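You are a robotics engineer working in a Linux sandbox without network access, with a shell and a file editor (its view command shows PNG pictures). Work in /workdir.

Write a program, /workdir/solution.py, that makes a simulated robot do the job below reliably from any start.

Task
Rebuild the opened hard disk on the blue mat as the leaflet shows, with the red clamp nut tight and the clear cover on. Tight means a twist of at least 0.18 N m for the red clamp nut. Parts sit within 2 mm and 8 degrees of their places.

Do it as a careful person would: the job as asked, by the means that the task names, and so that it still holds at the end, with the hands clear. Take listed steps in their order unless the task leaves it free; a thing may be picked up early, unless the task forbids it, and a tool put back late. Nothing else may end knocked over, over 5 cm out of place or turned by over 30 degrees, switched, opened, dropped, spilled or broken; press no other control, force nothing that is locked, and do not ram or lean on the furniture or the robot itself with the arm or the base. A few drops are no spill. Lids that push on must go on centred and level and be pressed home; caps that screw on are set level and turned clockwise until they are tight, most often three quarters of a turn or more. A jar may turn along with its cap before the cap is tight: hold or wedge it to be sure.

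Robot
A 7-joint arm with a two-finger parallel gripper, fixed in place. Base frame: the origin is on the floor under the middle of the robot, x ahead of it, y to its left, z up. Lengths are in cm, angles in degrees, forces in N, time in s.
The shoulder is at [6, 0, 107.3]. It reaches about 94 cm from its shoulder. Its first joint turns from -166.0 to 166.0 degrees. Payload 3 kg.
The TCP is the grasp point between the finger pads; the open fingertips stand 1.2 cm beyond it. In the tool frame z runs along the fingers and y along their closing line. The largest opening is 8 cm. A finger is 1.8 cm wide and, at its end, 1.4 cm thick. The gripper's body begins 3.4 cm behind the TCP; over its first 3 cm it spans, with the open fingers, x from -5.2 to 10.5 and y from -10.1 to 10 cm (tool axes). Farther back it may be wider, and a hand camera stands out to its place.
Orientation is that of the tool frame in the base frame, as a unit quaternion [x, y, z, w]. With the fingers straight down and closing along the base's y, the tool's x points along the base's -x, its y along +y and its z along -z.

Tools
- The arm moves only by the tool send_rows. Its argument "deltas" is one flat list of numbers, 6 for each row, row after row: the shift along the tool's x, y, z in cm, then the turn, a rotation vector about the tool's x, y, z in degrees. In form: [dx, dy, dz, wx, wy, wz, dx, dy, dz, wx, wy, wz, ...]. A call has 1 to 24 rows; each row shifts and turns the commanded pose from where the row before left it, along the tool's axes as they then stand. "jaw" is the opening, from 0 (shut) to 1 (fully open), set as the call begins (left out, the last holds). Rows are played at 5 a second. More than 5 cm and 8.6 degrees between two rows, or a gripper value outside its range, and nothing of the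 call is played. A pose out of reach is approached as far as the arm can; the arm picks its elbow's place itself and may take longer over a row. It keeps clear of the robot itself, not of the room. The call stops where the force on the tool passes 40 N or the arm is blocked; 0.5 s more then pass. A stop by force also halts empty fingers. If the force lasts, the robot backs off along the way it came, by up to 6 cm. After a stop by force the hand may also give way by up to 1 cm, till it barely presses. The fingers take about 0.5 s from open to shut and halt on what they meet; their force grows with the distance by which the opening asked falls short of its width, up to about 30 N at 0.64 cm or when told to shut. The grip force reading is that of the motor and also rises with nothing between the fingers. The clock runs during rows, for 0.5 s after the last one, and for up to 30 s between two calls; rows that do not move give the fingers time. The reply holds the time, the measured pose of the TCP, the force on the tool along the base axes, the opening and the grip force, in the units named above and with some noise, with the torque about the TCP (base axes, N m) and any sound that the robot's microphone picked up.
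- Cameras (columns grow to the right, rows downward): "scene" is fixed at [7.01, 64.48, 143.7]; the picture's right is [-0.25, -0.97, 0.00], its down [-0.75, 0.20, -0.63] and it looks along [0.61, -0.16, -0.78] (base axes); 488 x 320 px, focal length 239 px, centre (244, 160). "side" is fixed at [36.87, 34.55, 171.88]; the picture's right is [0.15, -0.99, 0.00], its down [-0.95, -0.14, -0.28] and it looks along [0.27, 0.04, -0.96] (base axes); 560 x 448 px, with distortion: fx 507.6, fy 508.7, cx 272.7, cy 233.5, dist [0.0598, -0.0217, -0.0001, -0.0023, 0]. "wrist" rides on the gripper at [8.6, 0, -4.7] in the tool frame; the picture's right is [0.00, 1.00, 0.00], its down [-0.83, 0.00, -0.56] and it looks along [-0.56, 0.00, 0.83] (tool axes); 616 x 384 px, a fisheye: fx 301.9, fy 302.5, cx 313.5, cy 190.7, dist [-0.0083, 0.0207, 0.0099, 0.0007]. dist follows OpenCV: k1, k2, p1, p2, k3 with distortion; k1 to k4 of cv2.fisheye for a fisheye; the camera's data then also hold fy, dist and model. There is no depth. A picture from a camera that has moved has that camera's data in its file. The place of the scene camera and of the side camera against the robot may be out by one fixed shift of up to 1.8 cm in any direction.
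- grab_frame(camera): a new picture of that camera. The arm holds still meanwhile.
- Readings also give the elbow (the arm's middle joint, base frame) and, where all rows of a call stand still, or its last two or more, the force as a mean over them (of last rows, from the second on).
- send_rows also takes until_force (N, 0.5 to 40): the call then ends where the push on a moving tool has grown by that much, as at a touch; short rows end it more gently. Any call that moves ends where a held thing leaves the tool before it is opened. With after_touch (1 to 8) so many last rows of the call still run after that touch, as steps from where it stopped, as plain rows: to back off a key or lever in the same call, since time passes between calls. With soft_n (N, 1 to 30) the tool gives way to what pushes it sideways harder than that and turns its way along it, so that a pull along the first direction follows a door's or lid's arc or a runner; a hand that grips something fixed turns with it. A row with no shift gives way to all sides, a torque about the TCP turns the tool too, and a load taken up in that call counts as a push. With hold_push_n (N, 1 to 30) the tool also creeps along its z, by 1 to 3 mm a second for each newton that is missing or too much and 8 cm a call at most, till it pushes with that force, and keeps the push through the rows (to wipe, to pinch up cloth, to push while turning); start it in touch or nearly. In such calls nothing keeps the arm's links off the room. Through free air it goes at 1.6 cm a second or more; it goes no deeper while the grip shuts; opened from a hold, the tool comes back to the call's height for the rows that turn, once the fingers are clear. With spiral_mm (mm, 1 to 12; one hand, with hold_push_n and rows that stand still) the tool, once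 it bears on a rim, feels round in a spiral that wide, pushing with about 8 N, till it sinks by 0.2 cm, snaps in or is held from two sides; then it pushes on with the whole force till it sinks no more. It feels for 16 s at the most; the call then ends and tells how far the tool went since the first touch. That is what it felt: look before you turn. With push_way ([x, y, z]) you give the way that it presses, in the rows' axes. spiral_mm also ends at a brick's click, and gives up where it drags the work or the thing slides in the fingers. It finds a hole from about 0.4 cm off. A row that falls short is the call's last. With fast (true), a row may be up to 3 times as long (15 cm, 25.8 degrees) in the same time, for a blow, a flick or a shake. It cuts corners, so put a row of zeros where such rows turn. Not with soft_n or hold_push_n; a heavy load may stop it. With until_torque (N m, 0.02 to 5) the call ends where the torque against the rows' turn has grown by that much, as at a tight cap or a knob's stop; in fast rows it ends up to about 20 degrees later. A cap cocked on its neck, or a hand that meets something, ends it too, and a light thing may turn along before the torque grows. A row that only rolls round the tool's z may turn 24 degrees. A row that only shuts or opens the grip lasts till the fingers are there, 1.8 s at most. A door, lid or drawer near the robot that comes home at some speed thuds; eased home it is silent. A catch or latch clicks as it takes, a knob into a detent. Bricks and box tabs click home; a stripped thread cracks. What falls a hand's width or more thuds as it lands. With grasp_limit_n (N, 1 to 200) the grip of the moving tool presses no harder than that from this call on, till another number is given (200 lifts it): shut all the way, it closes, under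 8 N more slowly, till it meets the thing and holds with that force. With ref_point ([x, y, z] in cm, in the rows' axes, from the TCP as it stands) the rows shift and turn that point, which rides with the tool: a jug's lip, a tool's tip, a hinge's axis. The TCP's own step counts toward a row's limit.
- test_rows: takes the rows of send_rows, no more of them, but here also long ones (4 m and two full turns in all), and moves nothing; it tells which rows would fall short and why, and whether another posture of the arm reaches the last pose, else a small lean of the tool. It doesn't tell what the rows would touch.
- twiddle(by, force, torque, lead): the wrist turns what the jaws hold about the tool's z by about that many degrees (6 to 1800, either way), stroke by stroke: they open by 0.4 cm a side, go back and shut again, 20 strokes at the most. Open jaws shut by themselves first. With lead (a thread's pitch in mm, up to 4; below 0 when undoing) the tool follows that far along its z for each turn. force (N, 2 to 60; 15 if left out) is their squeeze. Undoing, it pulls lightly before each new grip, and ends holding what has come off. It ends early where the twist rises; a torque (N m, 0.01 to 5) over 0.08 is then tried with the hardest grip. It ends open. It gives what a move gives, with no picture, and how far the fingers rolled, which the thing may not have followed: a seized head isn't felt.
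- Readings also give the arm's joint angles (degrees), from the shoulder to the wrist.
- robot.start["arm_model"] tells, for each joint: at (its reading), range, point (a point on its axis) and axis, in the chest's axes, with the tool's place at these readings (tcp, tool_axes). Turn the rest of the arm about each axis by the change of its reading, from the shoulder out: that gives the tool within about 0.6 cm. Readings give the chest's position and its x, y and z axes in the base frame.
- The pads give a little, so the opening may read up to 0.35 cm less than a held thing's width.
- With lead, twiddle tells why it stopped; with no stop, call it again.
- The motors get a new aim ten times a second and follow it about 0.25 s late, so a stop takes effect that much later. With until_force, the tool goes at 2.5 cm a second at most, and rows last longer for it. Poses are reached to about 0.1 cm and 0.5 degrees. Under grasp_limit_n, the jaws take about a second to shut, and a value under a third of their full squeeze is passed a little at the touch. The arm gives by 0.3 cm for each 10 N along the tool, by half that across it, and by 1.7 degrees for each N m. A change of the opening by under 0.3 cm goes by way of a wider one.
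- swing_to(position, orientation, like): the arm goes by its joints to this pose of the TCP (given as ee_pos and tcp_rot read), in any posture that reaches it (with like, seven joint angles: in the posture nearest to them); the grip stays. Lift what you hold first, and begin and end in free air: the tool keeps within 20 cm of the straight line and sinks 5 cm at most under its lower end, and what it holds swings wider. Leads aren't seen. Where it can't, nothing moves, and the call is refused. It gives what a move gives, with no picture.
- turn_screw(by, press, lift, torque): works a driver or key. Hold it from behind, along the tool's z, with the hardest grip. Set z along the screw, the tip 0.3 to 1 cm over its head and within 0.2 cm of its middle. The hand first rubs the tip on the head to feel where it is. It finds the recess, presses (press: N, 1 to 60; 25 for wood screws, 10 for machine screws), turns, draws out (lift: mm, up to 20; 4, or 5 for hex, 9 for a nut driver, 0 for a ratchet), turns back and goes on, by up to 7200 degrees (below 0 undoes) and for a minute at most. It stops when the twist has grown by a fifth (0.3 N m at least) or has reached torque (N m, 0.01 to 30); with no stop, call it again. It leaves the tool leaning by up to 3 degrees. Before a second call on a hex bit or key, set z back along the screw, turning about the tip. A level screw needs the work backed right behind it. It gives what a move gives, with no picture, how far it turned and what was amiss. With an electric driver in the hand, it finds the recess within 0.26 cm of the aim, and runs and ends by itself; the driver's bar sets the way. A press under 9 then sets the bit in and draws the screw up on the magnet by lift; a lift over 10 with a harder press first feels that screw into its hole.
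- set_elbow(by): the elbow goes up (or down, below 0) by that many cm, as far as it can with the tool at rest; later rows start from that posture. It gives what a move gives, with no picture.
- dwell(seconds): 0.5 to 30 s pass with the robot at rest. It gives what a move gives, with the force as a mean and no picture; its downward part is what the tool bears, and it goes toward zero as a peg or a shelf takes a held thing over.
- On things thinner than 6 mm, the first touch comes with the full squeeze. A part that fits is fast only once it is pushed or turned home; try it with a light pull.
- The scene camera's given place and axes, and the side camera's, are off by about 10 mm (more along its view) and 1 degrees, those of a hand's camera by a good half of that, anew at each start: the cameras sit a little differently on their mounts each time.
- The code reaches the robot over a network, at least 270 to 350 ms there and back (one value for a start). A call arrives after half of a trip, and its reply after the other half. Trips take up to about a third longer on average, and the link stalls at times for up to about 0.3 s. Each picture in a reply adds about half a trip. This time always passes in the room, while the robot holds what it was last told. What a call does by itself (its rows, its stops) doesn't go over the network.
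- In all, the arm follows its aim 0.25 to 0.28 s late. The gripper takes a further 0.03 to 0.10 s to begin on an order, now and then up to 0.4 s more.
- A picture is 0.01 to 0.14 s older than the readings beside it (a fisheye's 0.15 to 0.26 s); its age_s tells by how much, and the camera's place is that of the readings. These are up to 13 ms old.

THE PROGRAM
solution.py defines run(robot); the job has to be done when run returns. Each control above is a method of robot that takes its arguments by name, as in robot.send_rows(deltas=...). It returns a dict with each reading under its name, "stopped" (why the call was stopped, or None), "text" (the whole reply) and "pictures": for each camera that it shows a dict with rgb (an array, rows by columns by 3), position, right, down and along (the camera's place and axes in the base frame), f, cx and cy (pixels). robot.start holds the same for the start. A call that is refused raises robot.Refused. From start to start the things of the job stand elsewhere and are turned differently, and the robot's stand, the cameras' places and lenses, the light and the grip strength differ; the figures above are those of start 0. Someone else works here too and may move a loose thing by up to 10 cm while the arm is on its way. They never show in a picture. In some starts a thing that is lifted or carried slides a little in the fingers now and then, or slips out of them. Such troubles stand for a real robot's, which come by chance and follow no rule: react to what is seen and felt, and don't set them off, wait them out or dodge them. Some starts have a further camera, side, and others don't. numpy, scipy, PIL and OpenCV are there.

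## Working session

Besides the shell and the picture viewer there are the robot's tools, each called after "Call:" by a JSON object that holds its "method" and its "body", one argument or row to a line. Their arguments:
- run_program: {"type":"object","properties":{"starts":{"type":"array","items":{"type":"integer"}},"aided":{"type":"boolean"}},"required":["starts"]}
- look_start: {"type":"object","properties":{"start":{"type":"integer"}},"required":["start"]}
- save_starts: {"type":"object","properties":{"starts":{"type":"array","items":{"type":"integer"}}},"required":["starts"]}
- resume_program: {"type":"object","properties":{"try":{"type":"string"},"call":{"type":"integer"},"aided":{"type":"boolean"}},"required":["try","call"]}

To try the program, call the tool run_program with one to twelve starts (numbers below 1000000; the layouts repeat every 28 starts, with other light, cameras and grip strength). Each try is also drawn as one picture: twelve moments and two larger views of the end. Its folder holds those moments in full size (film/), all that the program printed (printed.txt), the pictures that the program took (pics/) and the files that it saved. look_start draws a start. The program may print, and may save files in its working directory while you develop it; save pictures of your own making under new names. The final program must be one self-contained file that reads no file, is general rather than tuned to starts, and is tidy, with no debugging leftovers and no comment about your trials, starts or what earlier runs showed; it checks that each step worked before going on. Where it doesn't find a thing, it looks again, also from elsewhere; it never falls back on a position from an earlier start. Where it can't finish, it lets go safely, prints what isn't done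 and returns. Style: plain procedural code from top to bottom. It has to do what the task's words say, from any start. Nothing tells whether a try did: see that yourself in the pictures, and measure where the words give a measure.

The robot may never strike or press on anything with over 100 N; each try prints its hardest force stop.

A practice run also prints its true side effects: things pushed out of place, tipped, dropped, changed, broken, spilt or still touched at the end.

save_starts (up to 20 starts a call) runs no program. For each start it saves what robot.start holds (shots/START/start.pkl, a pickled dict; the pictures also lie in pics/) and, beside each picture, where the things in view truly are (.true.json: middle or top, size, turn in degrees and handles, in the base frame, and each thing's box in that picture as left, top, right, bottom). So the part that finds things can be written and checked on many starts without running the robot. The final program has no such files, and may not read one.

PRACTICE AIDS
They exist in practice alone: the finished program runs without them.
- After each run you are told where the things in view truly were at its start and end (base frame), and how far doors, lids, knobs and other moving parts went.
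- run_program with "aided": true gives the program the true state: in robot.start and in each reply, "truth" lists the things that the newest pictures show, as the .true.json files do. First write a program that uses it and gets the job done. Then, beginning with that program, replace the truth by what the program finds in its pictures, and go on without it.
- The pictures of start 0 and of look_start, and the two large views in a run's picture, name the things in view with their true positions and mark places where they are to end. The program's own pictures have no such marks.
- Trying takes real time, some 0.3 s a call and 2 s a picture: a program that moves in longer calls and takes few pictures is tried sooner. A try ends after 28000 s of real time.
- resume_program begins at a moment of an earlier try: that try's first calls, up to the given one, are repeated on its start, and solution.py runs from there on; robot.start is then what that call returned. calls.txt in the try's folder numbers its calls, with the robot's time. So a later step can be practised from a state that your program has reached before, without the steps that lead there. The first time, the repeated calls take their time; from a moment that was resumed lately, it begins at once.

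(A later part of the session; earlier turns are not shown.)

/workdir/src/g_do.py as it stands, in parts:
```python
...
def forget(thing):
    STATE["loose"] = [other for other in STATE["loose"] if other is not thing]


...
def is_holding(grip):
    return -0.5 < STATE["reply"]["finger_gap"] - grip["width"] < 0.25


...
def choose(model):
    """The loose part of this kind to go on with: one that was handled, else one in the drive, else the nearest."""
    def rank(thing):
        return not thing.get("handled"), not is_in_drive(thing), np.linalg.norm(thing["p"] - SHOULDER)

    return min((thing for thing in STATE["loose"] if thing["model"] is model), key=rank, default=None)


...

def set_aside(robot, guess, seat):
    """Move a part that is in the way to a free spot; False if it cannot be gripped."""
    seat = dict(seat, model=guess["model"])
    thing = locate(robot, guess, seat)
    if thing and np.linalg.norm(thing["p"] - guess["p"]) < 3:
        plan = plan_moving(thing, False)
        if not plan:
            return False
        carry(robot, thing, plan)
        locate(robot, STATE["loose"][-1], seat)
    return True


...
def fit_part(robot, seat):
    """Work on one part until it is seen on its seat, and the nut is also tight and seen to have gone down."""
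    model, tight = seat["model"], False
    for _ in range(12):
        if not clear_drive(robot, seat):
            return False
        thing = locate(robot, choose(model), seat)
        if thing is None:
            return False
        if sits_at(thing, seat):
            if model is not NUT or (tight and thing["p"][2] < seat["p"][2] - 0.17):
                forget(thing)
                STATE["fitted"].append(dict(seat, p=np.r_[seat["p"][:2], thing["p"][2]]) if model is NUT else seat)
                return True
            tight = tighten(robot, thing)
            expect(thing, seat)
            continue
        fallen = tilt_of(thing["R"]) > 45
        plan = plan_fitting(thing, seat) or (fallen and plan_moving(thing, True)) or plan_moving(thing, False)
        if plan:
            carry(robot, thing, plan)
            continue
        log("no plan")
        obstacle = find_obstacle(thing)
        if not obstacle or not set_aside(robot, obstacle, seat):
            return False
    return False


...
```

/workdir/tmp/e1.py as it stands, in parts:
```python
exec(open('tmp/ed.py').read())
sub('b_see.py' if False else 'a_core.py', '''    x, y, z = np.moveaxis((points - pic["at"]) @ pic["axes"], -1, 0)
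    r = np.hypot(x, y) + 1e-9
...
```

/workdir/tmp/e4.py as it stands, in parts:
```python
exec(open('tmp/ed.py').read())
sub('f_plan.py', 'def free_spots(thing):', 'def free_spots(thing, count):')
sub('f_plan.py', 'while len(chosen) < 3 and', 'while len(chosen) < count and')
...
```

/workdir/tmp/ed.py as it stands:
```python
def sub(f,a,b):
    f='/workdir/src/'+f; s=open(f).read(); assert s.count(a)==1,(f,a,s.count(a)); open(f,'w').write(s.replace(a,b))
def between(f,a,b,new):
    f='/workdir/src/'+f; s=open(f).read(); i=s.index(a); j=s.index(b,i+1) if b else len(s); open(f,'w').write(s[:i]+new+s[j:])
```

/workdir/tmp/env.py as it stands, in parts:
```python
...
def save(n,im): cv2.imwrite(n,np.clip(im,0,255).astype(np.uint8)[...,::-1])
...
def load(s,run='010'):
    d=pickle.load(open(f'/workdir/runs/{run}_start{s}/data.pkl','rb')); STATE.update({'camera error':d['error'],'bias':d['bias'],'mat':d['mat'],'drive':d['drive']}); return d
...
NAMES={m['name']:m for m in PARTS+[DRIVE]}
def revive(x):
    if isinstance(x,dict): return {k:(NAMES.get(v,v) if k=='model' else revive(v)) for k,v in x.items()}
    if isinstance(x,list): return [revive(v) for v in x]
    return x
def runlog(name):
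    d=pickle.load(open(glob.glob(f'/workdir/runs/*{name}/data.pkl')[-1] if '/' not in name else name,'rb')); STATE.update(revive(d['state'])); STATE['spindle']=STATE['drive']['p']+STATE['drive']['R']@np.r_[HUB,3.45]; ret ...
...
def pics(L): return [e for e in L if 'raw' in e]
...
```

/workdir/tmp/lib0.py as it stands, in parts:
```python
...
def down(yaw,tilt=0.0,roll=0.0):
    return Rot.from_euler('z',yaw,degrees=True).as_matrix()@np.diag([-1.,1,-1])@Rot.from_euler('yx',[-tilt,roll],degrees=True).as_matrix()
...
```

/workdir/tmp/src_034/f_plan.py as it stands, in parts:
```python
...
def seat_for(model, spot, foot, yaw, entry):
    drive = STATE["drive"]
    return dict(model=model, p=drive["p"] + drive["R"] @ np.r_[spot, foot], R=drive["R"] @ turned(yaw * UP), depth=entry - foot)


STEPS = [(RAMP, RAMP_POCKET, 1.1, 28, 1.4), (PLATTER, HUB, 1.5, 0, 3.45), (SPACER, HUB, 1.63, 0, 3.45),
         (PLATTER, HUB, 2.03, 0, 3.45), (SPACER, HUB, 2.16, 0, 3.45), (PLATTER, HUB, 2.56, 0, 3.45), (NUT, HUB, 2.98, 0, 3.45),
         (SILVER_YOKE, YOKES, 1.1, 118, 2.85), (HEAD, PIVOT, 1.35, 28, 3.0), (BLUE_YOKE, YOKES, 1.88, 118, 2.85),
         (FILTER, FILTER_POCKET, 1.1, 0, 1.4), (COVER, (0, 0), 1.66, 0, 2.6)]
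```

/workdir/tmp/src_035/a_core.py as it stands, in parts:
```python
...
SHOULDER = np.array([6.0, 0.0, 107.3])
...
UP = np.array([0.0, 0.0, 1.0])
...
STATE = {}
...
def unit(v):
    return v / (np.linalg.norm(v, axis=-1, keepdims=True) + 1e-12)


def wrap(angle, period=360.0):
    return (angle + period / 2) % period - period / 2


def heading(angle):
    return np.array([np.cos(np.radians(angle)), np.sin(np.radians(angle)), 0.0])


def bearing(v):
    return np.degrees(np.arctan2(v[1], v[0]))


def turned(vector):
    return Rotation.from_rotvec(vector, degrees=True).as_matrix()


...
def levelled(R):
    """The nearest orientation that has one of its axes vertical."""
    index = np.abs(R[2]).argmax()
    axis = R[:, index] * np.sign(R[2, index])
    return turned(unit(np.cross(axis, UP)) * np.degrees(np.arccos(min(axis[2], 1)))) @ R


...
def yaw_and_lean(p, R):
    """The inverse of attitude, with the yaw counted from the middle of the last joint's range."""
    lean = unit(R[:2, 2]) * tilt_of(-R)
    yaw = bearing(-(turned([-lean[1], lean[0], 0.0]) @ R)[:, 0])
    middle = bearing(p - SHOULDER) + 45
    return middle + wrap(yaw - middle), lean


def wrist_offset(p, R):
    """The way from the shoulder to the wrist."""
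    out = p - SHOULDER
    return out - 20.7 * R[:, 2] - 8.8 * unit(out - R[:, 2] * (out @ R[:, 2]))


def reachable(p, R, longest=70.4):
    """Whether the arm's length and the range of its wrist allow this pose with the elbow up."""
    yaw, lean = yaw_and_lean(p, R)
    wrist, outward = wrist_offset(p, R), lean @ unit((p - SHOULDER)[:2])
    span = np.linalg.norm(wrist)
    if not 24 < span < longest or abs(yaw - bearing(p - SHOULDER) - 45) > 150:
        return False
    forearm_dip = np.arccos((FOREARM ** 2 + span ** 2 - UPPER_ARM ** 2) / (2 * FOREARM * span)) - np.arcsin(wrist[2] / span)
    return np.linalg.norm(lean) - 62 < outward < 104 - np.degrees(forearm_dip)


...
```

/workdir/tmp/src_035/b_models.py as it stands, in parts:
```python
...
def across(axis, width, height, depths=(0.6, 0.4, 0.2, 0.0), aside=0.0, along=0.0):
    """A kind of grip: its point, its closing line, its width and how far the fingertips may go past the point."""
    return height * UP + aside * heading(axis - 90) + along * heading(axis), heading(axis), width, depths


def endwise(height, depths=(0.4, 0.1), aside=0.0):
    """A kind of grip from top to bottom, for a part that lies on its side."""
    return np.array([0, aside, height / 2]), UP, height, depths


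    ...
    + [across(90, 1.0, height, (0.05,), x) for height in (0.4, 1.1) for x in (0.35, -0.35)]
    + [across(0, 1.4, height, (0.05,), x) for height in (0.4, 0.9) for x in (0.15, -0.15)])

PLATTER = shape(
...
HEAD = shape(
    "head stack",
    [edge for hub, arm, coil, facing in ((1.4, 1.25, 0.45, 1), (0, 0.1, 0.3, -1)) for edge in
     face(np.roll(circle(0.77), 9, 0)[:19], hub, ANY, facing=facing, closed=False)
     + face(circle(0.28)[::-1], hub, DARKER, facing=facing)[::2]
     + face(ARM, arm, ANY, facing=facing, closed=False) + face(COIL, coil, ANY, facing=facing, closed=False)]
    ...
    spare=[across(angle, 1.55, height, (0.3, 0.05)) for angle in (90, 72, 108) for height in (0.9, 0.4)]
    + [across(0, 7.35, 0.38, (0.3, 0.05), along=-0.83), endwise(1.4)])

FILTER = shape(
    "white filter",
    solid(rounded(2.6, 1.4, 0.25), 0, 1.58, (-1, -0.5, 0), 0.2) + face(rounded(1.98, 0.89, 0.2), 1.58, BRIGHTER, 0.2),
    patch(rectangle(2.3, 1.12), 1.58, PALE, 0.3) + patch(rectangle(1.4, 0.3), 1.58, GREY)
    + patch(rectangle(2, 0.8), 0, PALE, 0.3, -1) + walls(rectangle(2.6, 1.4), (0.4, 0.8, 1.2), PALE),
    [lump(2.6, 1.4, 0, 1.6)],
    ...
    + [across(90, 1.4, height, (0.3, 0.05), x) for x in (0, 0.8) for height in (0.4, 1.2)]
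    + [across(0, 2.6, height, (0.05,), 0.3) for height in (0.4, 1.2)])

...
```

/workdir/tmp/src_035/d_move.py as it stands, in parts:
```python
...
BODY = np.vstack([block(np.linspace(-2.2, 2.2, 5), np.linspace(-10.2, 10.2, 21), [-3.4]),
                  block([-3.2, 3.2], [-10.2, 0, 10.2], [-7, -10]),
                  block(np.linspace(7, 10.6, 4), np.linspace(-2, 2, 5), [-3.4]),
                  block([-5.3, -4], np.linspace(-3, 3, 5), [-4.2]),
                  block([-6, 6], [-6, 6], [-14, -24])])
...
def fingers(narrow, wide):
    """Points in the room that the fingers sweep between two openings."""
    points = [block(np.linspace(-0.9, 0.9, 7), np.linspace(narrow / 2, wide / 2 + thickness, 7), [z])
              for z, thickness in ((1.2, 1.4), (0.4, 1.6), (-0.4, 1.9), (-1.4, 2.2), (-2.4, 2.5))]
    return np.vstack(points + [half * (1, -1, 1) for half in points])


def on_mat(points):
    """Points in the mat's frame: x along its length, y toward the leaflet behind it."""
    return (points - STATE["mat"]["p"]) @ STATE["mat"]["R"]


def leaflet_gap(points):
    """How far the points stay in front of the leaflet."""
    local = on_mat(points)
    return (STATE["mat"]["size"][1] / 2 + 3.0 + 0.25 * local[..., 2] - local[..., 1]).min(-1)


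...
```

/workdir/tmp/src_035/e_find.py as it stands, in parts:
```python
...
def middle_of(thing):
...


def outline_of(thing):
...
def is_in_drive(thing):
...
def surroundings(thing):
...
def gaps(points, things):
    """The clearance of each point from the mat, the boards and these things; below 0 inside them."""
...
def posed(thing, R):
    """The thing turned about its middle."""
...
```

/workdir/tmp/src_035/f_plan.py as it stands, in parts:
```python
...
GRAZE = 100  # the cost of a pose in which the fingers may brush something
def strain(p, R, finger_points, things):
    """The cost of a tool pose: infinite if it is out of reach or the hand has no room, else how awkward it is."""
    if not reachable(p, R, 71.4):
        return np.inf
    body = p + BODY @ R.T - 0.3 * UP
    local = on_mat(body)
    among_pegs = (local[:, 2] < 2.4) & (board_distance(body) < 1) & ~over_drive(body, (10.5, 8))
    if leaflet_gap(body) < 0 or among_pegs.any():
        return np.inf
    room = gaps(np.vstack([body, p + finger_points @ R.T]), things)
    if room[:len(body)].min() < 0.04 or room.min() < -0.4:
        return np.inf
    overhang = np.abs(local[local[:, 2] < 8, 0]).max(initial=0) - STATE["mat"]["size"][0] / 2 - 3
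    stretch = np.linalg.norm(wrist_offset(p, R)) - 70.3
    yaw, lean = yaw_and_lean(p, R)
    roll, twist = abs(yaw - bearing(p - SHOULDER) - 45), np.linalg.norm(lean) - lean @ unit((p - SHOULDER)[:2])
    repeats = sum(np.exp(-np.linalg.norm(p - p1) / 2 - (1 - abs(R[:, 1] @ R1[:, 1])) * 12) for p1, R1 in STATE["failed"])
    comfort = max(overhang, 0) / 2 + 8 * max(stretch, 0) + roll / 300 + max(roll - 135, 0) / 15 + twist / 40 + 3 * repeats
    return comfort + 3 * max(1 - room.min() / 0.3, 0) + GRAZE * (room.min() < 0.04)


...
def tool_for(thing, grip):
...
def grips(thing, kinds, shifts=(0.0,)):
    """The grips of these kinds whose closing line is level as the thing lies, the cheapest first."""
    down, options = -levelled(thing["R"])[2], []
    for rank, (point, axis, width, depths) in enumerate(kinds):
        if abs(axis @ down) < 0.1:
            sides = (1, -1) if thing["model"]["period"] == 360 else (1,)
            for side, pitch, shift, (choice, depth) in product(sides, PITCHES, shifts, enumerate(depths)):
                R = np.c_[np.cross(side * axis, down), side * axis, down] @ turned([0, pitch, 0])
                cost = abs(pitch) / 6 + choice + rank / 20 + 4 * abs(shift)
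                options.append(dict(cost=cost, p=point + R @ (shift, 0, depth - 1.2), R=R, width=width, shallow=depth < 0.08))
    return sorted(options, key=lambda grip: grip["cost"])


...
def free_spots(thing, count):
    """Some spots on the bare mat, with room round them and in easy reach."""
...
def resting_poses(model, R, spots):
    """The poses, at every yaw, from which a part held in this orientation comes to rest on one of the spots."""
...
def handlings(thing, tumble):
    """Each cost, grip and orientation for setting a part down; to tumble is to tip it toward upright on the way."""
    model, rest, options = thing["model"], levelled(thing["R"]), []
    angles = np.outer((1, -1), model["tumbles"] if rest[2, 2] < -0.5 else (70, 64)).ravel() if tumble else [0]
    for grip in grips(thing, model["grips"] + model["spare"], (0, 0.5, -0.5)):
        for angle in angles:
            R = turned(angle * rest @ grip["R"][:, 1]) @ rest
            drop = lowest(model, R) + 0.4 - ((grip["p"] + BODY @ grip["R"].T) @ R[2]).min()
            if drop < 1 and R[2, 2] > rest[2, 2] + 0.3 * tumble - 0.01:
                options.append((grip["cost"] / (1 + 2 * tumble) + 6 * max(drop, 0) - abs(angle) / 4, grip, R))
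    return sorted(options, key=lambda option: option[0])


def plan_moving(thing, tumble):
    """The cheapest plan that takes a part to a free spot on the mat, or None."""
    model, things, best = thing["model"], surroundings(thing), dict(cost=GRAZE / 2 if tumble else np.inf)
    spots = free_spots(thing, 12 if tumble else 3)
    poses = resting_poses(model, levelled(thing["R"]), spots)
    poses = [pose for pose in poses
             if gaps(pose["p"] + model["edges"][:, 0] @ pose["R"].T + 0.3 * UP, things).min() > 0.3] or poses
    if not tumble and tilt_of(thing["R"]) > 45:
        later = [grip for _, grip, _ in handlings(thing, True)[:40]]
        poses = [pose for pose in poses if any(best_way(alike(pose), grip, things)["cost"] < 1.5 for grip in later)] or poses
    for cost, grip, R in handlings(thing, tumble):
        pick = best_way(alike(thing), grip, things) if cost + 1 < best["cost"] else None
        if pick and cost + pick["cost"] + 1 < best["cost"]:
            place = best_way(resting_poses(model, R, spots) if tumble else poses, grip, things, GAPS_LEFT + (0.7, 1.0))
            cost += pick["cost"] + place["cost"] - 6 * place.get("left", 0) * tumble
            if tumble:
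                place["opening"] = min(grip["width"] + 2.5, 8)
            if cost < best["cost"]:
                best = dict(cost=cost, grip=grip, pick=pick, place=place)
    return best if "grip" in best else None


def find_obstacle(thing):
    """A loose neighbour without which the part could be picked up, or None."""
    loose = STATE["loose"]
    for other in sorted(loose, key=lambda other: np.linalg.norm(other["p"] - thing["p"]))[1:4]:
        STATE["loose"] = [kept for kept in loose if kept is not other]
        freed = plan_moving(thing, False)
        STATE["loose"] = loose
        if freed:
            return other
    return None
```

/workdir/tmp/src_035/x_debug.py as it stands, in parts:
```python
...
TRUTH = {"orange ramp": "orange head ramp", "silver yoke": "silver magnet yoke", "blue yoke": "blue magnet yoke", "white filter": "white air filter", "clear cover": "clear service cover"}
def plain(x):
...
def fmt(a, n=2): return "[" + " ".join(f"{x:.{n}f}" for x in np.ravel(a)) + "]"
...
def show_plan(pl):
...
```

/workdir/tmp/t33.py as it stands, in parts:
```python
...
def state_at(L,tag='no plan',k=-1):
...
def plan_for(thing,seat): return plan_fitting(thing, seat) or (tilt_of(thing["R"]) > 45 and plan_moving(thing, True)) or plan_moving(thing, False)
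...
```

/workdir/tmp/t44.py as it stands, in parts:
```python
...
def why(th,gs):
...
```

```bash
cd /workdir; cat > tmp/t74.py <<'E'
exec(open('/workdir/tmp/t33.py').read().split("if __name__")[0])
n=0
for run in sorted(glob.glob('/workdir/runs/0[123][0-9]_*/data.pkl')):
    try: L=runlog(run)
    except Exception as e: continue
    n+=1; first={}; planned=set(); 
    for e in L:
        if 'raw' in e:
            for t in e['truth'] or []:
                if t['name'] in ('head stack','white air filter','orange head ramp','clear service cover','red clamp nut','silver magnet yoke','blue magnet yoke') and t['name'] not in planned:
                    c=np.array(t['centre']); f=first.setdefault(t['name'],(c,t['yaw']))
                    if np.linalg.norm(c-f[0])>1.5:
                        print(run[14:26],int(run.split('start')[1].split('/')[0])%28,t['name'],'step',e['step'],on_mat(f[0]).round(1),'->',on_mat(c).round(1),'d %.1f'%np.linalg.norm(c-f[0]),'turn',wrap(t['yaw']-f[1]),'r %.0f -> %.0f'%(np.linalg.norm((f[0]-SHOULDER)[:2]),np.linalg.norm((c-SHOULDER)[:2]))); planned.add(t['name'])
        elif e['tag']=='grip': planned.add(TRUTH.get(e['model'],e['model']))
print(n)
E
python3 tmp/t74.py
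```

```text
011_start84/ 0 orange head ramp step orange ramp [ 5.3 -3.9  0.7] -> [-2.7  0.4  3.2] d 9.3 turn 62.0 r 64 -> 67
011_start84/ 0 red clamp nut step red clamp nut [-15.7   1.9   2.2] -> [-4.   4.2  4.9] d 12.2 turn -8.0 r 69 -> 71
011_start84/ 0 silver magnet yoke step silver yoke [15.  -8.8  1.9] -> [3.5 3.7 4.6] d 17.2 turn 30.0 r 63 -> 71
011_start84/ 0 head stack step head stack [  2.9 -10.1   0.7] -> [0.7 2.3 4.9] d 13.3 turn -2.0 r 58 -> 70
011_start84/ 0 blue magnet yoke step blue yoke [19.2 -9.1  1.7] -> [3.6 3.5 4.3] d 20.2 turn 30.0 r 64 -> 71
011_start84/ 0 white air filter step white filter [11.6  9.6  0.8] -> [3.1 7.2 3.3] d 9.2 turn 46.0 r 79 -> 75
011_start84/ 0 clear service cover step clear cover [22.   9.6  2.1] -> [-1.2  3.7  6.2] d 24.3 turn 84.0 r 82 -> 71
011_start85/ 1 red clamp nut step red clamp nut [-15.  -11.5   2.3] -> [-3.9  4.4  5. ] d 19.6 turn -15.0 r 51 -> 66
011_start85/ 1 silver magnet yoke step silver yoke [14.3 -9.4  2. ] -> [3.3 3.5 4.7] d 17.2 turn 32.0 r 57 -> 66
011_start85/ 1 head stack step head stack [ 7.1 -9.8  0.8] -> [0.7 2.2 5.1] d 14.3 turn 119.0 r 54 -> 65
011_start85/ 1 blue magnet yoke step blue yoke [18.4 -9.7  1.8] -> [3.4 3.5 4.3] d 20.1 turn 32.0 r 59 -> 66
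011_start85/ 1 clear service cover step clear cover [20.1  4.3  2.2] -> [-1.2  4.   6. ] d 21.7 turn 13.0 r 72 -> 66
011_start86/ 2 red clamp nut step red clamp nut [-16.1  -6.    2.3] -> [-4.   4.4  5.2] d 16.2 turn -7.0 r 51 -> 62
011_start86/ 2 silver magnet yoke step silver yoke [10.5 -8.1  2. ] -> [3.3 3.6 4.8] d 14.0 turn 27.0 r 54 -> 63
011_start86/ 2 head stack step head stack [ 14.4 -15.6   0.8] -> [0.7 2.2 5. ] d 22.9 turn -156.0 r 50 -> 61
011_start86/ 2 blue magnet yoke step blue yoke [14.6 -8.   1.8] -> [3.3 3.6 4.7] d 16.6 turn 27.0 r 56 -> 63
011_start86/ 2 white air filter step white filter [-9.8 14.3  0.9] -> [3.1 7.2 3.8] d 15.1 turn 35.0 r 71 -> 66
011_start86/ 2 clear service cover step clear cover [26.2  5.8  2.2] -> [-1.1  3.8  6.2] d 27.7 turn -12.0 r 74 -> 62
011_start90/ 6 orange head ramp step orange ramp [  1.2 -20.3   0.6] -> [-2.4  0.5  3.4] d 21.3 turn 28.0 r 39 -> 58
011_start90/ 6 red clamp nut step red clamp nut [-13.8 -10.4   2.3] -> [-3.7  4.1  5.1] d 17.9 turn -7.0 r 46 -> 62
011_start90/ 6 silver magnet yoke step silver yoke [12.  -9.3  2. ] -> [3.5 3.9 4.6] d 15.9 turn 18.0 r 54 -> 63
011_start90/ 6 head stack step head stack [18.8 -1.8  0.8] -> [0.8 2.2 4.9] d 18.8 turn -146.0 r 64 -> 61
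011_start90/ 6 blue magnet yoke step blue yoke [16.1 -8.6  1.8] -> [3.5 3.7 4.5] d 17.8 turn 18.0 r 56 -> 63
011_start90/ 6 white air filter step white filter [ 30.9 -14.3   0.9] -> [3.1 7.2 3.5] d 35.2 turn 69.0 r 61 -> 66
011_start90/ 6 clear service cover step clear cover [19.5  9.2  2.2] -> [-1.   4.3  6.2] d 21.5 turn 19.0 r 74 -> 62
014_start90/ 6 orange head ramp step orange ramp [  1.2 -20.3   0.6] -> [-2.7  0.4  3.4] d 21.3 turn 28.0 r 39 -> 58
014_start90/ 6 white air filter step white filter [ 30.9 -14.3   0.9] -> [3.1 7.4 3.8] d 35.4 turn 68.0 r 61 -> 66
014_start90/ 6 clear service cover step clear cover [19.5  9.2  2.2] -> [-1.1  3.9  6.2] d 21.6 turn 19.0 r 74 -> 62Traceback (most recent call last):
  File "/workdir/tmp/t74.py", line 14, in <module>
    elif e['tag']=='grip': planned.add(TRUTH.get(e['model'],e['model']))
                                       ~~~~~~~~~^^^^^^^^^^^^^^^^^^^^^^^
TypeError: unhashable type: 'dict'
```

```bash
cd /workdir; sed -i "s#0\[123\]\[0-9\]_#0[23][0-9]_#; s#TRUTH.get(e\['model'\],e\['model'\])#TRUTH.get(e['model']['name'],e['model']['name'])#" tmp/t74.py; python3 tmp/t74.py | cut -c1-170 | head -50
```

```text
030_start250 26 head stack step head stack [  7.6 -14.9   0.8] -> [ 9.2 -7.6  0.8] d 7.5 turn 8.0 r 56 -> 63
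031_start225 1 orange head ramp step orange ramp [ 21.1 -17.5   0.8] -> [ 27.  -16.8   0.8] d 6.0 turn -18.0 r 53 -> 57
031_start230 6 clear service cover step silver yoke [19.3  9.2  2.2] -> [21.6 11.3  2.2] d 3.1 turn -1.0 r 74 -> 77
031_start239 15 orange head ramp step orange ramp [  2.2 -11.2   0.9] -> [ -1.  -17.6   0.9] d 7.2 turn -3.0 r 50 -> 43
037_start326 18 clear service cover step head stack [16.3  5.4  2.1] -> [22.5  5.9  2.1] d 6.2 turn 0.0 r 76 -> 79
42
```

```bash
cd /workdir; cat > tmp/t75.py <<'E'
exec(open('/workdir/tmp/t33.py').read().split("if __name__")[0])
rows=[]
for run in sorted(glob.glob('/workdir/runs/0[23][0-9]_*/data.pkl')):
    L=runlog(run)
    for e in pics(L):
        l=e['last']; p=np.array(l['ee_pos']); R=Rotation.from_quat(l['tcp_rot']).as_matrix(); yaw,lean=yaw_and_lean(p,R); o=unit((p-SHOULDER)[:2])
        rows.append([yaw-bearing(p-SHOULDER)-45,lean@o,lean@[-o[1],o[0]],np.linalg.norm(wrist_offset(p,R)),*l['joint angles']])
rows=np.array(rows); np.save('tmp/j.npy',rows)
m=(np.abs(rows[:,0])>125)&(rows[:,1]>30)
print(rows[m][np.argsort(rows[m][:,0])][::max(1,m.sum()//40)].round(0))
st=pickle.load(open('shots/0/start.pkl','rb')); print(st['arm_model'])
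E
python3 tmp/t75.py
```

```text
[[ 128.   35.   -3.   52.   82.   43.  -14.  113.  -28.  -12. -142.]
 [ 128.   35.   -3.   53.   82.   47.  -15.  111.  -28.  -14. -141.]
 [ 129.   38.   -4.   52.   56.   44.   11.  100. -107.    5.  -80.]
 [ 141.   44.    4.   71.   13.   85.   30.   44.  -47.   14. -168.]
 [ 141.   44.    4.   71.   14.   90.   32.   38.  -45.   14. -171.]
 [ 141.   44.    5.   71.   14.   90.   32.   39.  -46.   14. -171.]
 [ 141.   44.    4.   70.   12.   84.   31.   45.  -48.   14. -167.]
 [ 141.   44.    4.   71.   12.   85.   31.   45.  -47.   14. -168.]
 [ 141.   44.    5.   71.   14.   90.   32.   38.  -45.   15. -172.]
 [ 141.   44.    5.   69.   -2.   80.   29.   54.  -52.   10. -162.]
 [ 142.   44.    5.   69.   -2.   76.   29.   57.  -52.   11. -161.]
 [ 142.   30.   14.   54.  -13.   64.   44.  101.  -81.   12. -141.]
 [ 142.   30.   14.   53.  -14.   62.   47.  103.  -79.   13. -142.]
 [ 143.   43.    6.   68.   -4.   77.   32.   58.  -53.   12. -163.]
 [ 143.   44.    6.   69.   -3.   81.   32.   54.  -53.   11. -165.]
 [ 145.   32.    6.   53.   -7.   56.   40.  102.  -90.   14. -130.]]
{'at': [34.12, -17.02, 0.03, 148.31, 0.01, 48.7, 34.14], 'range': [[-164.0, 164.0], [-99.0, 99.0], [-164.0, 164.0], [6.0, 174.0], [-164.0, 164.0], [-33.0, 179.0], [-209.0, 119.0]], 'point': [[6.0, 0.0, 0.0], [6.0, 0.0, 0.0], [-1.66, -5.19, 30.22], [4.87, -0.76, 32.63], [33.26, 18.49, 13.49], [33.26, 18.49, 13.49], [40.54, 23.43, 2.79]], 'axis': [[0.0, 0.0, 1.0], [-0.5609, 0.8279, 0.0], [-0.2423, -0.1642, 0.9562], [-0.5614, 0.8276, -0.0002], [0.6219, 0.4217, -0.6598], [-0.5613, 0.8276, -0.0001], [0.0002, 0.0, -1.0]], 'slides': [False, False, False, False, False, False, False], 'tcp': [40.54, 23.43, -7.21], 'tool_axes': [[-1.0, 0.0, -0.0002], [0.0, 1.0, 0.0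], [0.0002, 0.0, -1.0]]}
```

```bash
cd /workdir; python3 - <<'E'
exec(open('tmp/ed.py').read())
sub('a_core.py','abs(yaw - bearing(p - SHOULDER) - 45) > 150:','abs(yaw - bearing(p - SHOULDER) - 45) > 150 + max(outward, 0) / 3:')
sub('f_plan.py','sides = (1, -1) if thing["model"]["period"] == 360 else (1,)','sides = (1, -1) if thing["model"]["period"] == 360 or abs(down[2]) < 0.5 else (1,)')
E
cat > tmp/t76.py <<'E'
exec(open('/workdir/tmp/t44.py').read().split("\nif __name__")[0])
L=runlog('037_start270'); E=[e for e in L if e.get('tag')=='plan' and e['step']=='head stack']
e=E[1]; STATE['loose']=e['loose']; STATE['fitted']=e['fitted']; STATE['failed']=[]
th=choose(HEAD)
R=turned(130*UP); th['R']=R; th['p']=np.array([87.5,35.8,th['p'][2]])+0.88*R[:,0]
t0=time.time(); pl=plan_for(th,seat_for(*STEPS[8])); print(pl and show_plan(pl),time.time()-t0)
why(th,grips(th,HEAD['grips']+HEAD['spare'],(0,.5,-.5)))
L=runlog('035_start306'); state_at(L); th=choose(FILTER)
t0=time.time(); pl=plan_for(th,seat_for(*STEPS[10])); print(pl and show_plan(pl),time.time()-t0)
E
python3 tmp/t76.py
```

```text
None 1.6667416095733643
Counter({"['unreach', 'leaflet']": 863, "['unreach', 'leaflet', 'fing']": 303, "['unreach', 'leaflet', 'body', 'fing']": 77, "['unreach', 'body', 'fing']": 26, "['unreach']": 25, "['unreach', 'leaflet', 'body']": 24, "['unreach', 'fing']": 15, "['unreach', 'body']": 8, "['body', 'fing']": 3})
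white MOVE 1.1(1.0 0.1 0.0) w1.6 L0.00 lean 4/4 tilt 89 5.673889636993408
```

```bash
cd /workdir; cat >> tmp/t76.py <<'E'
L=runlog('037_start270'); E=[e for e in L if e.get('tag')=='plan' and e['step']=='head stack']
e=E[1]; STATE['loose']=e['loose']; STATE['fitted']=e['fitted']; STATE['failed']=[]
th=choose(HEAD)
R=turned(130*UP); th['R']=R; th['p']=np.array([87.5,35.8,th['p'][2]])+0.88*R[:,0]
for g in grips(th,HEAD['grips']+HEAD['spare'],(0,.5,-.5)):
    p,R=tool_for(th,g)
    if reachable(p,R,71.9):
        body=p+BODY@R.T-0.3*UP; f=p+fingers(g['width'],g['width']+.55)@R.T
        print('%.1f'%g['cost'],'%.2f'%np.linalg.norm(wrist_offset(p,R)),[gaps(x,t).min().round(2) for x in (body,f) for t in ([],surroundings(th))],BODY[gaps(body,surroundings(th)).argmin()],leaflet_gap(body))
print(find_obstacle(th))
E
python3 tmp/t76.py
```

```text
None 2.167874336242676
Counter({"['unreach', 'leaflet']": 863, "['unreach', 'leaflet', 'fing']": 303, "['unreach', 'leaflet', 'body', 'fing']": 77, "['unreach', 'body', 'fing']": 26, "['unreach']": 25, "['unreach', 'leaflet', 'body']": 24, "['unreach', 'fing']": 15, "['unreach', 'body']": 8, "['body', 'fing']": 3})
white MOVE 1.1(1.0 0.1 0.0) w1.6 L0.00 lean 4/4 tilt 89 5.464634656906128
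7.7 71.73 [np.float64(2.59), np.float64(-0.82), np.float64(-0.52), np.float64(-0.52)] [-5.3 -1.5 -4.2] 3.5165052625351763
7.7 71.44 [np.float64(0.18), np.float64(-0.71), np.float64(-1.14), np.float64(-1.14)] [-5.3 -1.5 -4.2] 4.512981631530376
8.7 71.23 [np.float64(0.63), np.float64(-0.88), np.float64(-0.69), np.float64(-0.69)] [-5.3 -1.5 -4.2] 4.730944115460616
8.7 71.65 [np.float64(1.33), np.float64(-1.05), np.float64(-1.79), np.float64(-1.79)] [-5.3 -1.5 -4.2] 3.629473299025509
9.7 71.46 [np.float64(1.82), np.float64(-1.19), np.float64(-1.29), np.float64(-1.29)] [-5.3 -1.5 -4.2] 3.8320536455106087
9.7 71.67 [np.float64(1.04), np.float64(-0.38), np.float64(-0.28), np.float64(-0.28)] [-5.3 -1.5 -4.2] 4.241512680225881
9.7 71.22 [np.float64(-0.69), np.float64(-1.05), np.float64(-2.01), np.float64(-2.01)] [-5.3 -1.5 -4.2] 4.7844505828348645
10.7 71.46 [np.float64(1.49), np.float64(-0.54), np.float64(0.17), np.float64(0.17)] [-5.3 -1.5 -4.2] 4.459475164156121
10.7 71.01 [np.float64(-0.24), np.float64(-1.21), np.float64(-1.56), np.float64(-1.56)] [-5.3 -1.5 -4.2] 5.002413066765115
None
```

```bash
cd /workdir; grep -n "150 + max" src/a_core.py; grep -n "sides = " src/f_plan.py; cat > tmp/t77.py <<'E'
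exec(open('/workdir/tmp/t33.py').read().split("if __name__")[0])
out={}
for run in sorted(glob.glob('/workdir/runs/0[23][0-9]_*/data.pkl')):
    s=int(run.split('start')[1].split('/')[0])%28
    L=runlog(run); f=[e for e in L if e.get('tag')=='found'][0]
    if len(f['loose'])==12: out[s]=dict(plain({k:STATE[k] for k in ('mat','boards','drive','spindle')}),loose=plain(f['loose']))
pickle.dump(out,open('tmp/layouts.pkl','wb'))
for s in sorted(out):
    STATE.update(revive(out[s])); print(s,'r mat %.0f'%np.linalg.norm((STATE['mat']['p']-SHOULDER)[:2]),' '.join('%s %s r%.0f'%(t['model']['name'][:5],fmt(on_mat(t['p']),0),np.linalg.norm((middle_of(t)-0.88*t['R'][:,0]*(t['model'] is HEAD)-SHOULDER)[:2])) for t in STATE['loose'] if t['model']['name'][:4] in ('oran','head','whit','clea')))
E
python3 tmp/t77.py
```

```text
103:    if not 24 < span < longest or abs(yaw - bearing(p - SHOULDER) - 45) > 150 + max(outward, 0) / 3:
61:            sides = (1, -1) if thing["model"]["period"] == 360 or abs(down[2]) < 0.5 else (1,)
0 r mat 68 orang [5 -4 0] r64 head  [4 -10 0] r58 white [12 10 0] r79 clear [22 9 0] r82
1 r mat 62 orang [21 -18 0] r53 head  [7 -11 0] r54 white [20 16 0] r83 clear [20 4 0] r72
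2 r mat 58 orang [11 3 0] r65 head  [14 -16 0] r50 white [-10 14 0] r71 clear [27 6 0] r74
3 r mat 62 orang [-6 -17 0] r45 head  [8 7 2] r69 white [14 3 0] r67 clear [27 10 0] r78
4 r mat 62 orang [-8 -6 0] r56 head  [23 -15 0] r56 white [-2 16 0] r78 clear [21 6 0] r73
5 r mat 63 orang [-2 -4 0] r59 head  [26 -15 0] r61 white [-5 -7 0] r56 clear [17 9 0] r77
7 r mat 71 orang [3 -6 0] r67 head  [26 -11 0] r77 white [-3 -4 0] r66 clear [20 5 0] r85
8 r mat 57 orang [-1 14 0] r70 head  [0 4 1] r61 white [9 -17 0] r42 clear [16 8 0] r68
9 r mat 67 orang [-5 -12 0] r54 head  [15 -18 0] r63 white [-12 18 0] r78 clear [21 8 0] r86
10 r mat 70 orang [-4 -16 0] r54 head  [15 -18 0] r57 white [-2 -8 0] r62 clear [20 10 0] r85
11 r mat 62 orang [-19 -16 0] r47 head  [20 -17 0] r54 white [-8 13 0] r75 clear [27 9 0] r79
12 r mat 57 orang [-6 -7 0] r51 head  [15 -15 0] r43 white [23 16 0] r75 clear [19 7 0] r65
13 r mat 62 orang [11 -18 0] r48 head  [10 7 1] r70 white [-5 -9 0] r53 clear [27 8 0] r78
14 r mat 68 orang [10 -16 0] r56 head  [-1 11 1] r78 white [-14 -19 0] r47 clear [20 9 0] r83
15 r mat 60 orang [2 -11 0] r50 head  [12 4 0] r69 white [-0 12 0] r71 clear [25 9 0] r79
16 r mat 63 orang [-30 -16 0] r49 head  [7 -11 0] r56 white [12 16 0] r82 clear [22 7 0] r78
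17 r mat 57 orang [12 6 0] r66 head  [3 -14 0] r45 white [-0 15 0] r73 clear [27 12 0] r77
18 r mat 67 orang [2 -16 0] r51 head  [16 19 0] r89 white [-4 -12 0] r55 clear [16 5 0] r76
19 r mat 58 orang [-17 16 0] r73 head  [15 -17 0] r49 white [13 4 0] r67 clear [28 10 0] r78
20 r mat 68 orang [-11 -7 0] r60 head  [18 -16 0] r60 white [4 -6 0] r64 clear [21 7 0] r81
21 r mat 57 orang [-12 15 0] r75 head  [7 17 0] r73 white [-18 14 0] r75 clear [-1 -10 0] r48
22 r mat 67 orang [-14 14 0] r81 head  [26 -18 0] r57 white [-1 -8 0] r59 clear [24 6 0] r78
23 r mat 69 orang [-2 -7 0] r62 head  [1 2 1] r71 white [-11 8 0] r75 clear [18 10 0] r85
24 r mat 60 orang [14 -16 0] r52 head  [8 -8 0] r56 white [15 4 0] r69 clear [23 21 0] r88
25 r mat 69 orang [-0 -14 0] r56 head  [30 1 0] r84 white [26 -6 0] r75 clear [16 7 0] r82
26 r mat 66 orang [9 -2 0] r68 head  [7 -14 0] r56 white [3 13 0] r79 clear [18 11 0] r84
27 r mat 68 orang [0 -17 0] r52 head  [32 -2 0] r80 white [12 -15 0] r58 clear [19 9 0] r83
```

```bash
cd /workdir; python3 - <<'E'
exec(open('tmp/ed.py').read())
sub('f_plan.py','reachable(p, R, 71.4)','reachable(p, R, 71.6)')
E
cat > tmp/t78.py <<'E'
exec(open('/workdir/tmp/t33.py').read().split("if __name__")[0])
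LAY=pickle.load(open('/workdir/tmp/layouts.pkl','rb'))
STEP={'orange ramp':0,'head stack':8,'white filter':10,'clear cover':11}
def scene(seed,hard=True):
    rng=np.random.default_rng(seed); s=list(LAY)[rng.integers(len(LAY))]; STATE.update(revive(LAY[s])); STATE['failed']=[]; STATE.pop('needed',None)
    name=list(STEP)[seed%4]; n=STEP[name]; model=NAMES[name]; mat=STATE['mat']
    STATE['fitted']=[seat_for(*st) for st in STEPS[:n]]; later=[st[0] for st in STEPS[n+1:]]
    STATE['loose']=[t for t in STATE['loose'] if any(t['model'] is m for m in later) and not is_in_drive(t)]
    for _ in range(3000):
        c=mat['p']+mat['R']@[rng.uniform(-31,31),rng.uniform(-19,19.5),0]; R=turned(rng.uniform(0,360)*UP)
        th=dict(model=model,p=c+0.88*R[:,0]*(model is HEAD),R=R); r=np.linalg.norm((c-SHOULDER)[:2])
        pts=th['p']+model['edges'][:,0]@R.T; pts[:,2]=mat['p'][2]+0.3
        if r>89.5 or gaps(pts,surroundings(th)).min()<0.3: continue
        if hard and not (r>78 or on_mat(c)[1]>14) : continue
        break
    else: return None
    STATE['loose'].append(th); return s,th,seat_for(*STEPS[n])
def moved(th,pl):
    pose=pl['place']['pose']; new=posed(pose,levelled(pose['R'])); new['p']=new['p']-on_mat(outline_of(new))[:,2].min()*UP
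    forget(th); STATE['loose'].append(new); return new
def chain(th,seat):
    out=[]
    for _ in range(6):
        pl=plan_for(th,seat)
        if pl and pl['place']['pose']['depth']: return True,out+['fit %.0f'%pl['cost']]
        if pl: out.append('move %.0f'%pl['cost']); th=moved(th,pl); continue
        ob=find_obstacle(th); pl=ob and plan_moving(ob,False)
        if not pl: return False,out+['no plan' if not ob else 'stuck '+ob['model']['name']]
        out.append('aside '+ob['model']['name']); moved(ob,pl)
    return False,out
if __name__=='__main__':
  seeds=range(int(sys.argv[1]),int(sys.argv[2])) if len(sys.argv)==3 else map(int,sys.argv[1:])
  for seed in seeds:
    sc=scene(seed)
    if not sc: continue
    s,th,seat=sc; t0=time.time(); c=th['p']-0.88*th['R'][:,0]*(th['model'] is HEAD); d=f"{seed} L{s} {th['model']['name']} {fmt(on_mat(c)[:2],0)} r{np.linalg.norm((c-SHOULDER)[:2]):.0f} rel yaw {wrap(bearing(th['R'][:,0])-bearing(c-SHOULDER)):.0f}"
    ok,out=chain(th,seat); print('ok ' if ok else 'BAD',d,out,'%.0fs'%(time.time()-t0),flush=True)
E
export OMP_NUM_THREADS=1 OPENBLAS_NUM_THREADS=1; (timeout 500 python3 tmp/t78.py 0 120 > tmp/mc1.txt &  timeout 500 python3 tmp/t78.py 120 240 > tmp/mc2.txt; wait); cat tmp/mc1.txt tmp/mc2.txt | wc -l; cat tmp/mc1.txt tmp/mc2.txt | grep -E "BAD|aside|move 1[0-9][0-9]|move 2[0-9][0-9]"
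```

```text
240
BAD 1 L23 head stack [-1 19] r87 rel yaw -47 ['no plan'] 8s
BAD 6 L23 white filter [30 5] r87 rel yaw -128 ['no plan'] 3s
ok  16 L1 orange ramp [12 18] r82 rel yaw -36 ['aside clear cover', 'move 11', 'fit 2'] 11s
ok  18 L11 white filter [24 18] r86 rel yaw -14 ['aside clear cover', 'fit 13'] 4s
BAD 29 L16 head stack [28 17] r89 rel yaw 98 ['no plan'] 7s
BAD 32 L8 orange ramp [12 18] r77 rel yaw -46 ['aside clear cover', 'aside clear cover', 'aside clear cover', 'aside clear cover', 'aside clear cover', 'aside clear cover'] 24s
BAD 37 L22 head stack [-6 19] r86 rel yaw -131 ['no plan'] 8s
BAD 53 L2 head stack [12 19] r80 rel yaw -110 ['no plan'] 7s
ok  62 L23 white filter [9 14] r85 rel yaw 89 ['aside clear cover', 'fit 9'] 4s
ok  66 L16 white filter [23 14] r84 rel yaw 159 ['aside clear cover', 'fit 13'] 4s
BAD 68 L26 orange ramp [30 8] r87 rel yaw 39 ['no plan'] 6s
BAD 73 L7 head stack [5 17] r89 rel yaw -58 ['no plan'] 8s
BAD 80 L11 orange ramp [22 18] r85 rel yaw -41 ['no plan'] 5s
BAD 96 L7 orange ramp [-2 17] r87 rel yaw 143 ['no plan'] 7s
BAD 97 L20 head stack [13 16] r87 rel yaw 118 ['no plan'] 8s
BAD 100 L2 orange ramp [-0 19] r77 rel yaw -43 ['no plan'] 8s
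BAD 102 L21 white filter [4 19] r76 rel yaw 40 ['no plan'] 4s
ok  112 L24 orange ramp [21 12] r79 rel yaw -9 ['aside clear cover', 'fit 3'] 7s
BAD 117 L20 head stack [-27 19] r87 rel yaw -26 ['no plan'] 7s
BAD 124 L8 orange ramp [18 18] r78 rel yaw -120 ['no plan'] 7s
BAD 128 L0 orange ramp [-29 19] r89 rel yaw -71 ['no plan'] 6s
ok  129 L1 head stack [-16 16] r78 rel yaw -90 ['move 105', 'fit 2'] 3s
BAD 130 L0 white filter [-20 18] r86 rel yaw 120 ['no plan'] 3s
ok  141 L14 head stack [12 17] r87 rel yaw 157 ['move 111', 'fit 2'] 3s
ok  144 L3 orange ramp [20 17] r82 rel yaw 25 ['move 112', 'fit 2'] 2s
ok  149 L3 head stack [19 15] r80 rel yaw -174 ['aside clear cover', 'fit 3'] 6s
BAD 172 L13 orange ramp [30 16] r86 rel yaw -136 ['no plan'] 9s
ok  176 L25 orange ramp [11 14] r86 rel yaw 175 ['move 119', 'fit 2'] 3s
BAD 180 L25 orange ramp [-17 18] r85 rel yaw -48 ['no plan'] 8s
ok  182 L5 white filter [21 18] r87 rel yaw 160 ['aside clear cover', 'move 9', 'fit 5'] 7s
BAD 189 L14 head stack [6 18] r87 rel yaw -48 ['no plan'] 6s
BAD 192 L7 orange ramp [30 3] r89 rel yaw 16 ['no plan'] 6s
ok  193 L10 head stack [20 4] r79 rel yaw 105 ['move 109', 'fit 2'] 5s
BAD 222 L21 white filter [16 18] r76 rel yaw 45 ['no plan'] 3s
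```

```bash
cd /workdir; python3 - <<'E'
exec(open('tmp/ed.py').read())
sub('a_core.py','''    """A kind of grip: its point, its closing line, its width and how far the fingertips may go past the point."""
    return height * UP + aside * heading(axis - 90) + along * heading(axis), heading(axis), width, depths
''','''    """A kind of grip: its point, its closing line, its width, how far the fingertips may go past the point, and
    by how much the width may shrink as the part turns in the fingers."""
    return height * UP + aside * heading(axis - 90) + along * heading(axis), heading(axis), width, depths, 0.0


def askew(axis, width, narrowest, height):
    """Two kinds of grip at a slant to the sides of a part, for where the hand cannot be set square to it."""
    return [(height * UP, heading(angle), width, (0.3, 0.1), width - narrowest) for angle in (axis, -axis)]
''')
sub('a_core.py','return np.array([0, aside, height / 2]), UP, height, depths','return np.array([0, aside, height / 2]), UP, height, depths, 0.0')
sub('b_models.py','''    + [across(0, 1.4, height, (0.05,), x) for height in (0.4, 0.9) for x in (0.15, -0.15)])''','''    + [across(0, 1.4, height, (0.05,), x) for height in (0.4, 0.9) for x in (0.15, -0.15)]
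    + askew(30, 1.72, 1.0, 0.9) + askew(60, 1.6, 1.0, 0.9))''')
sub('b_models.py','''    + [across(0, 7.35, 0.38, (0.3, 0.05), along=-0.83), endwise(1.4)])''','''    + [across(0, 7.35, 0.38, (0.3, 0.05), along=-0.83), endwise(1.4)] + askew(54, 2.4, 1.55, 0.9) + askew(38, 3.5, 1.55, 0.9))''')
sub('b_models.py','''    + [across(0, 2.6, height, (0.05,), 0.3) for height in (0.4, 1.2)])''','''    + [across(0, 2.6, height, (0.05,), 0.3) for height in (0.4, 1.2)] + askew(28, 2.85, 1.4, 0.9) + askew(60, 2.5, 1.4, 0.9))''')
sub('f_plan.py','for rank, (point, axis, width, depths) in enumerate(kinds):','for rank, (point, axis, width, depths, give) in enumerate(kinds):')
sub('f_plan.py','''                cost = abs(pitch) / 6 + choice + rank / 20 + 4 * abs(shift)
                options.append(dict(cost=cost, p=point + R @ (shift, 0, depth - 1.2), R=R, width=width, shallow=depth < 0.08))''','''                cost = abs(pitch) / 6 + choice + rank / 20 + 4 * abs(shift) + (6 + give if give else 0)
                options.append(dict(cost=cost, p=point + R @ (shift, 0, depth - 1.2), R=R, width=width, give=give,
                                    shallow=depth < 0.08))''')
sub('f_plan.py','        for angle in angles:\n','        for angle in [] if tumble and grip["give"] else angles:\n')
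sub('g_do.py','return -0.5 < STATE["reply"]["finger_gap"] - grip["width"] < 0.25','return -0.5 - grip["give"] < STATE["reply"]["finger_gap"] - grip["width"] < 0.25')
# keep-out for obstacles
sub('f_plan.py','''def plan_moving(thing, tumble):
    """The cheapest plan that takes a part to a free spot on the mat, or None."""
    model, things, best = thing["model"], surroundings(thing), dict(cost=GRAZE / 2 if tumble else np.inf)
    spots = free_spots(thing, 12 if tumble else 3)
    poses = resting_poses(model, levelled(thing["R"]), spots)
    poses = [pose for pose in poses
             if gaps(pose["p"] + model["edges"][:, 0] @ pose["R"].T + 0.3 * UP, things).min() > 0.3] or poses
''','''def plan_moving(thing, tumble, needed=None):
    """The cheapest plan that takes a part to a free spot on the mat, clear of the needed points, or None."""
    model, things, best = thing["model"], surroundings(thing), dict(cost=GRAZE / 2 if tumble else np.inf)
    spots = free_spots(thing, 3 if needed is None and not tumble else 12)
    poses = resting_poses(model, levelled(thing["R"]), spots)
    poses = [pose for pose in poses
             if gaps(pose["p"] + model["edges"][:, 0] @ pose["R"].T + 0.3 * UP, things).min() > 0.3] or poses
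    if needed is not None:
        poses = [pose for pose in poses if gaps(needed, [pose]).min() >= min(gaps(needed, []).min(), 0.5)] or poses
''')
between('f_plan.py','def find_obstacle(thing):',None,'''def find_obstacle(thing):
    """A loose neighbour without which the part could be picked up, and the room that the hand then needs."""
    loose = STATE["loose"]
    for other in sorted(loose, key=lambda other: np.linalg.norm(other["p"] - thing["p"]))[1:4]:
        STATE["loose"] = [kept for kept in loose if kept is not other]
        freed = plan_moving(thing, False)
        STATE["loose"] = loose
        if freed:
            p, R = tool_for(freed["pick"]["pose"], freed["grip"])
            return other, p + np.vstack([BODY, fingers(0, freed["pick"]["opening"])]) @ R.T
    return None, None
''')
sub('g_do.py','def set_aside(robot, guess, seat):','def set_aside(robot, guess, seat, needed=None):')
sub('g_do.py','''        plan = plan_moving(thing, False)
        if not plan:''','''        plan = plan_moving(thing, False, needed)
        if not plan:''')
sub('g_do.py','''        obstacle = find_obstacle(thing)
        if not obstacle or not set_aside(robot, obstacle, seat):''','''        obstacle, needed = find_obstacle(thing)
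        if not obstacle or not set_aside(robot, obstacle, seat, needed):''')
E
sed -i 's/ob=find_obstacle(th); pl=ob and plan_moving(ob,False)/ob,need=find_obstacle(th); pl=ob and plan_moving(ob,False,need)/; s/out.append(.move %.0f.%pl\[.cost.\])/out.append("move %.0f w%.1f"%(pl["cost"],pl["grip"]["width"]))/' tmp/t78.py
export OMP_NUM_THREADS=1 OPENBLAS_NUM_THREADS=1; for k in 1 2; do timeout 550 python3 tmp/t78.py $(grep -E "BAD|aside|move 1[0-9][0-9]" tmp/mc$k.txt | awk '{print $2}') > tmp/mc${k}b.txt & done; wait; cat tmp/mc1b.txt tmp/mc2b.txt
```

```text
Traceback (most recent call last):
  File "<stdin>", line 2, in <module>
  File "<string>", line 2, in sub
AssertionError: ('/workdir/src/a_core.py', '    """A kind of grip: its point, its closing line, its width and how far the fingertips may go past the point."""\n    return height * UP + aside * heading(axis - 90) + along * heading(axis), heading(axis), width, depths\n', 0)
Traceback (most recent call last):
  File "/workdir/tmp/t78.py", line 37, in <module>
    ok,out=chain(th,seat); print('ok ' if ok else 'BAD',d,out,'%.0fs'%(time.time()-t0),flush=True)
           ~~~~~^^^^^^^^^
  File "/workdir/tmp/t78.py", line 27, in chain
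    ob,need=find_obstacle(th); pl=ob and plan_moving(ob,False,need)
    ^^^^^^^
TypeError: cannot unpack non-iterable NoneType object
Traceback (most recent call last):
  File "/workdir/tmp/t78.py", line 37, in <module>
    ok,out=chain(th,seat); print('ok ' if ok else 'BAD',d,out,'%.0fs'%(time.time()-t0),flush=True)
           ~~~~~^^^^^^^^^
  File "/workdir/tmp/t78.py", line 27, in chain
    ob,need=find_obstacle(th); pl=ob and plan_moving(ob,False,need)
    ^^^^^^^
TypeError: cannot unpack non-iterable NoneType object
```

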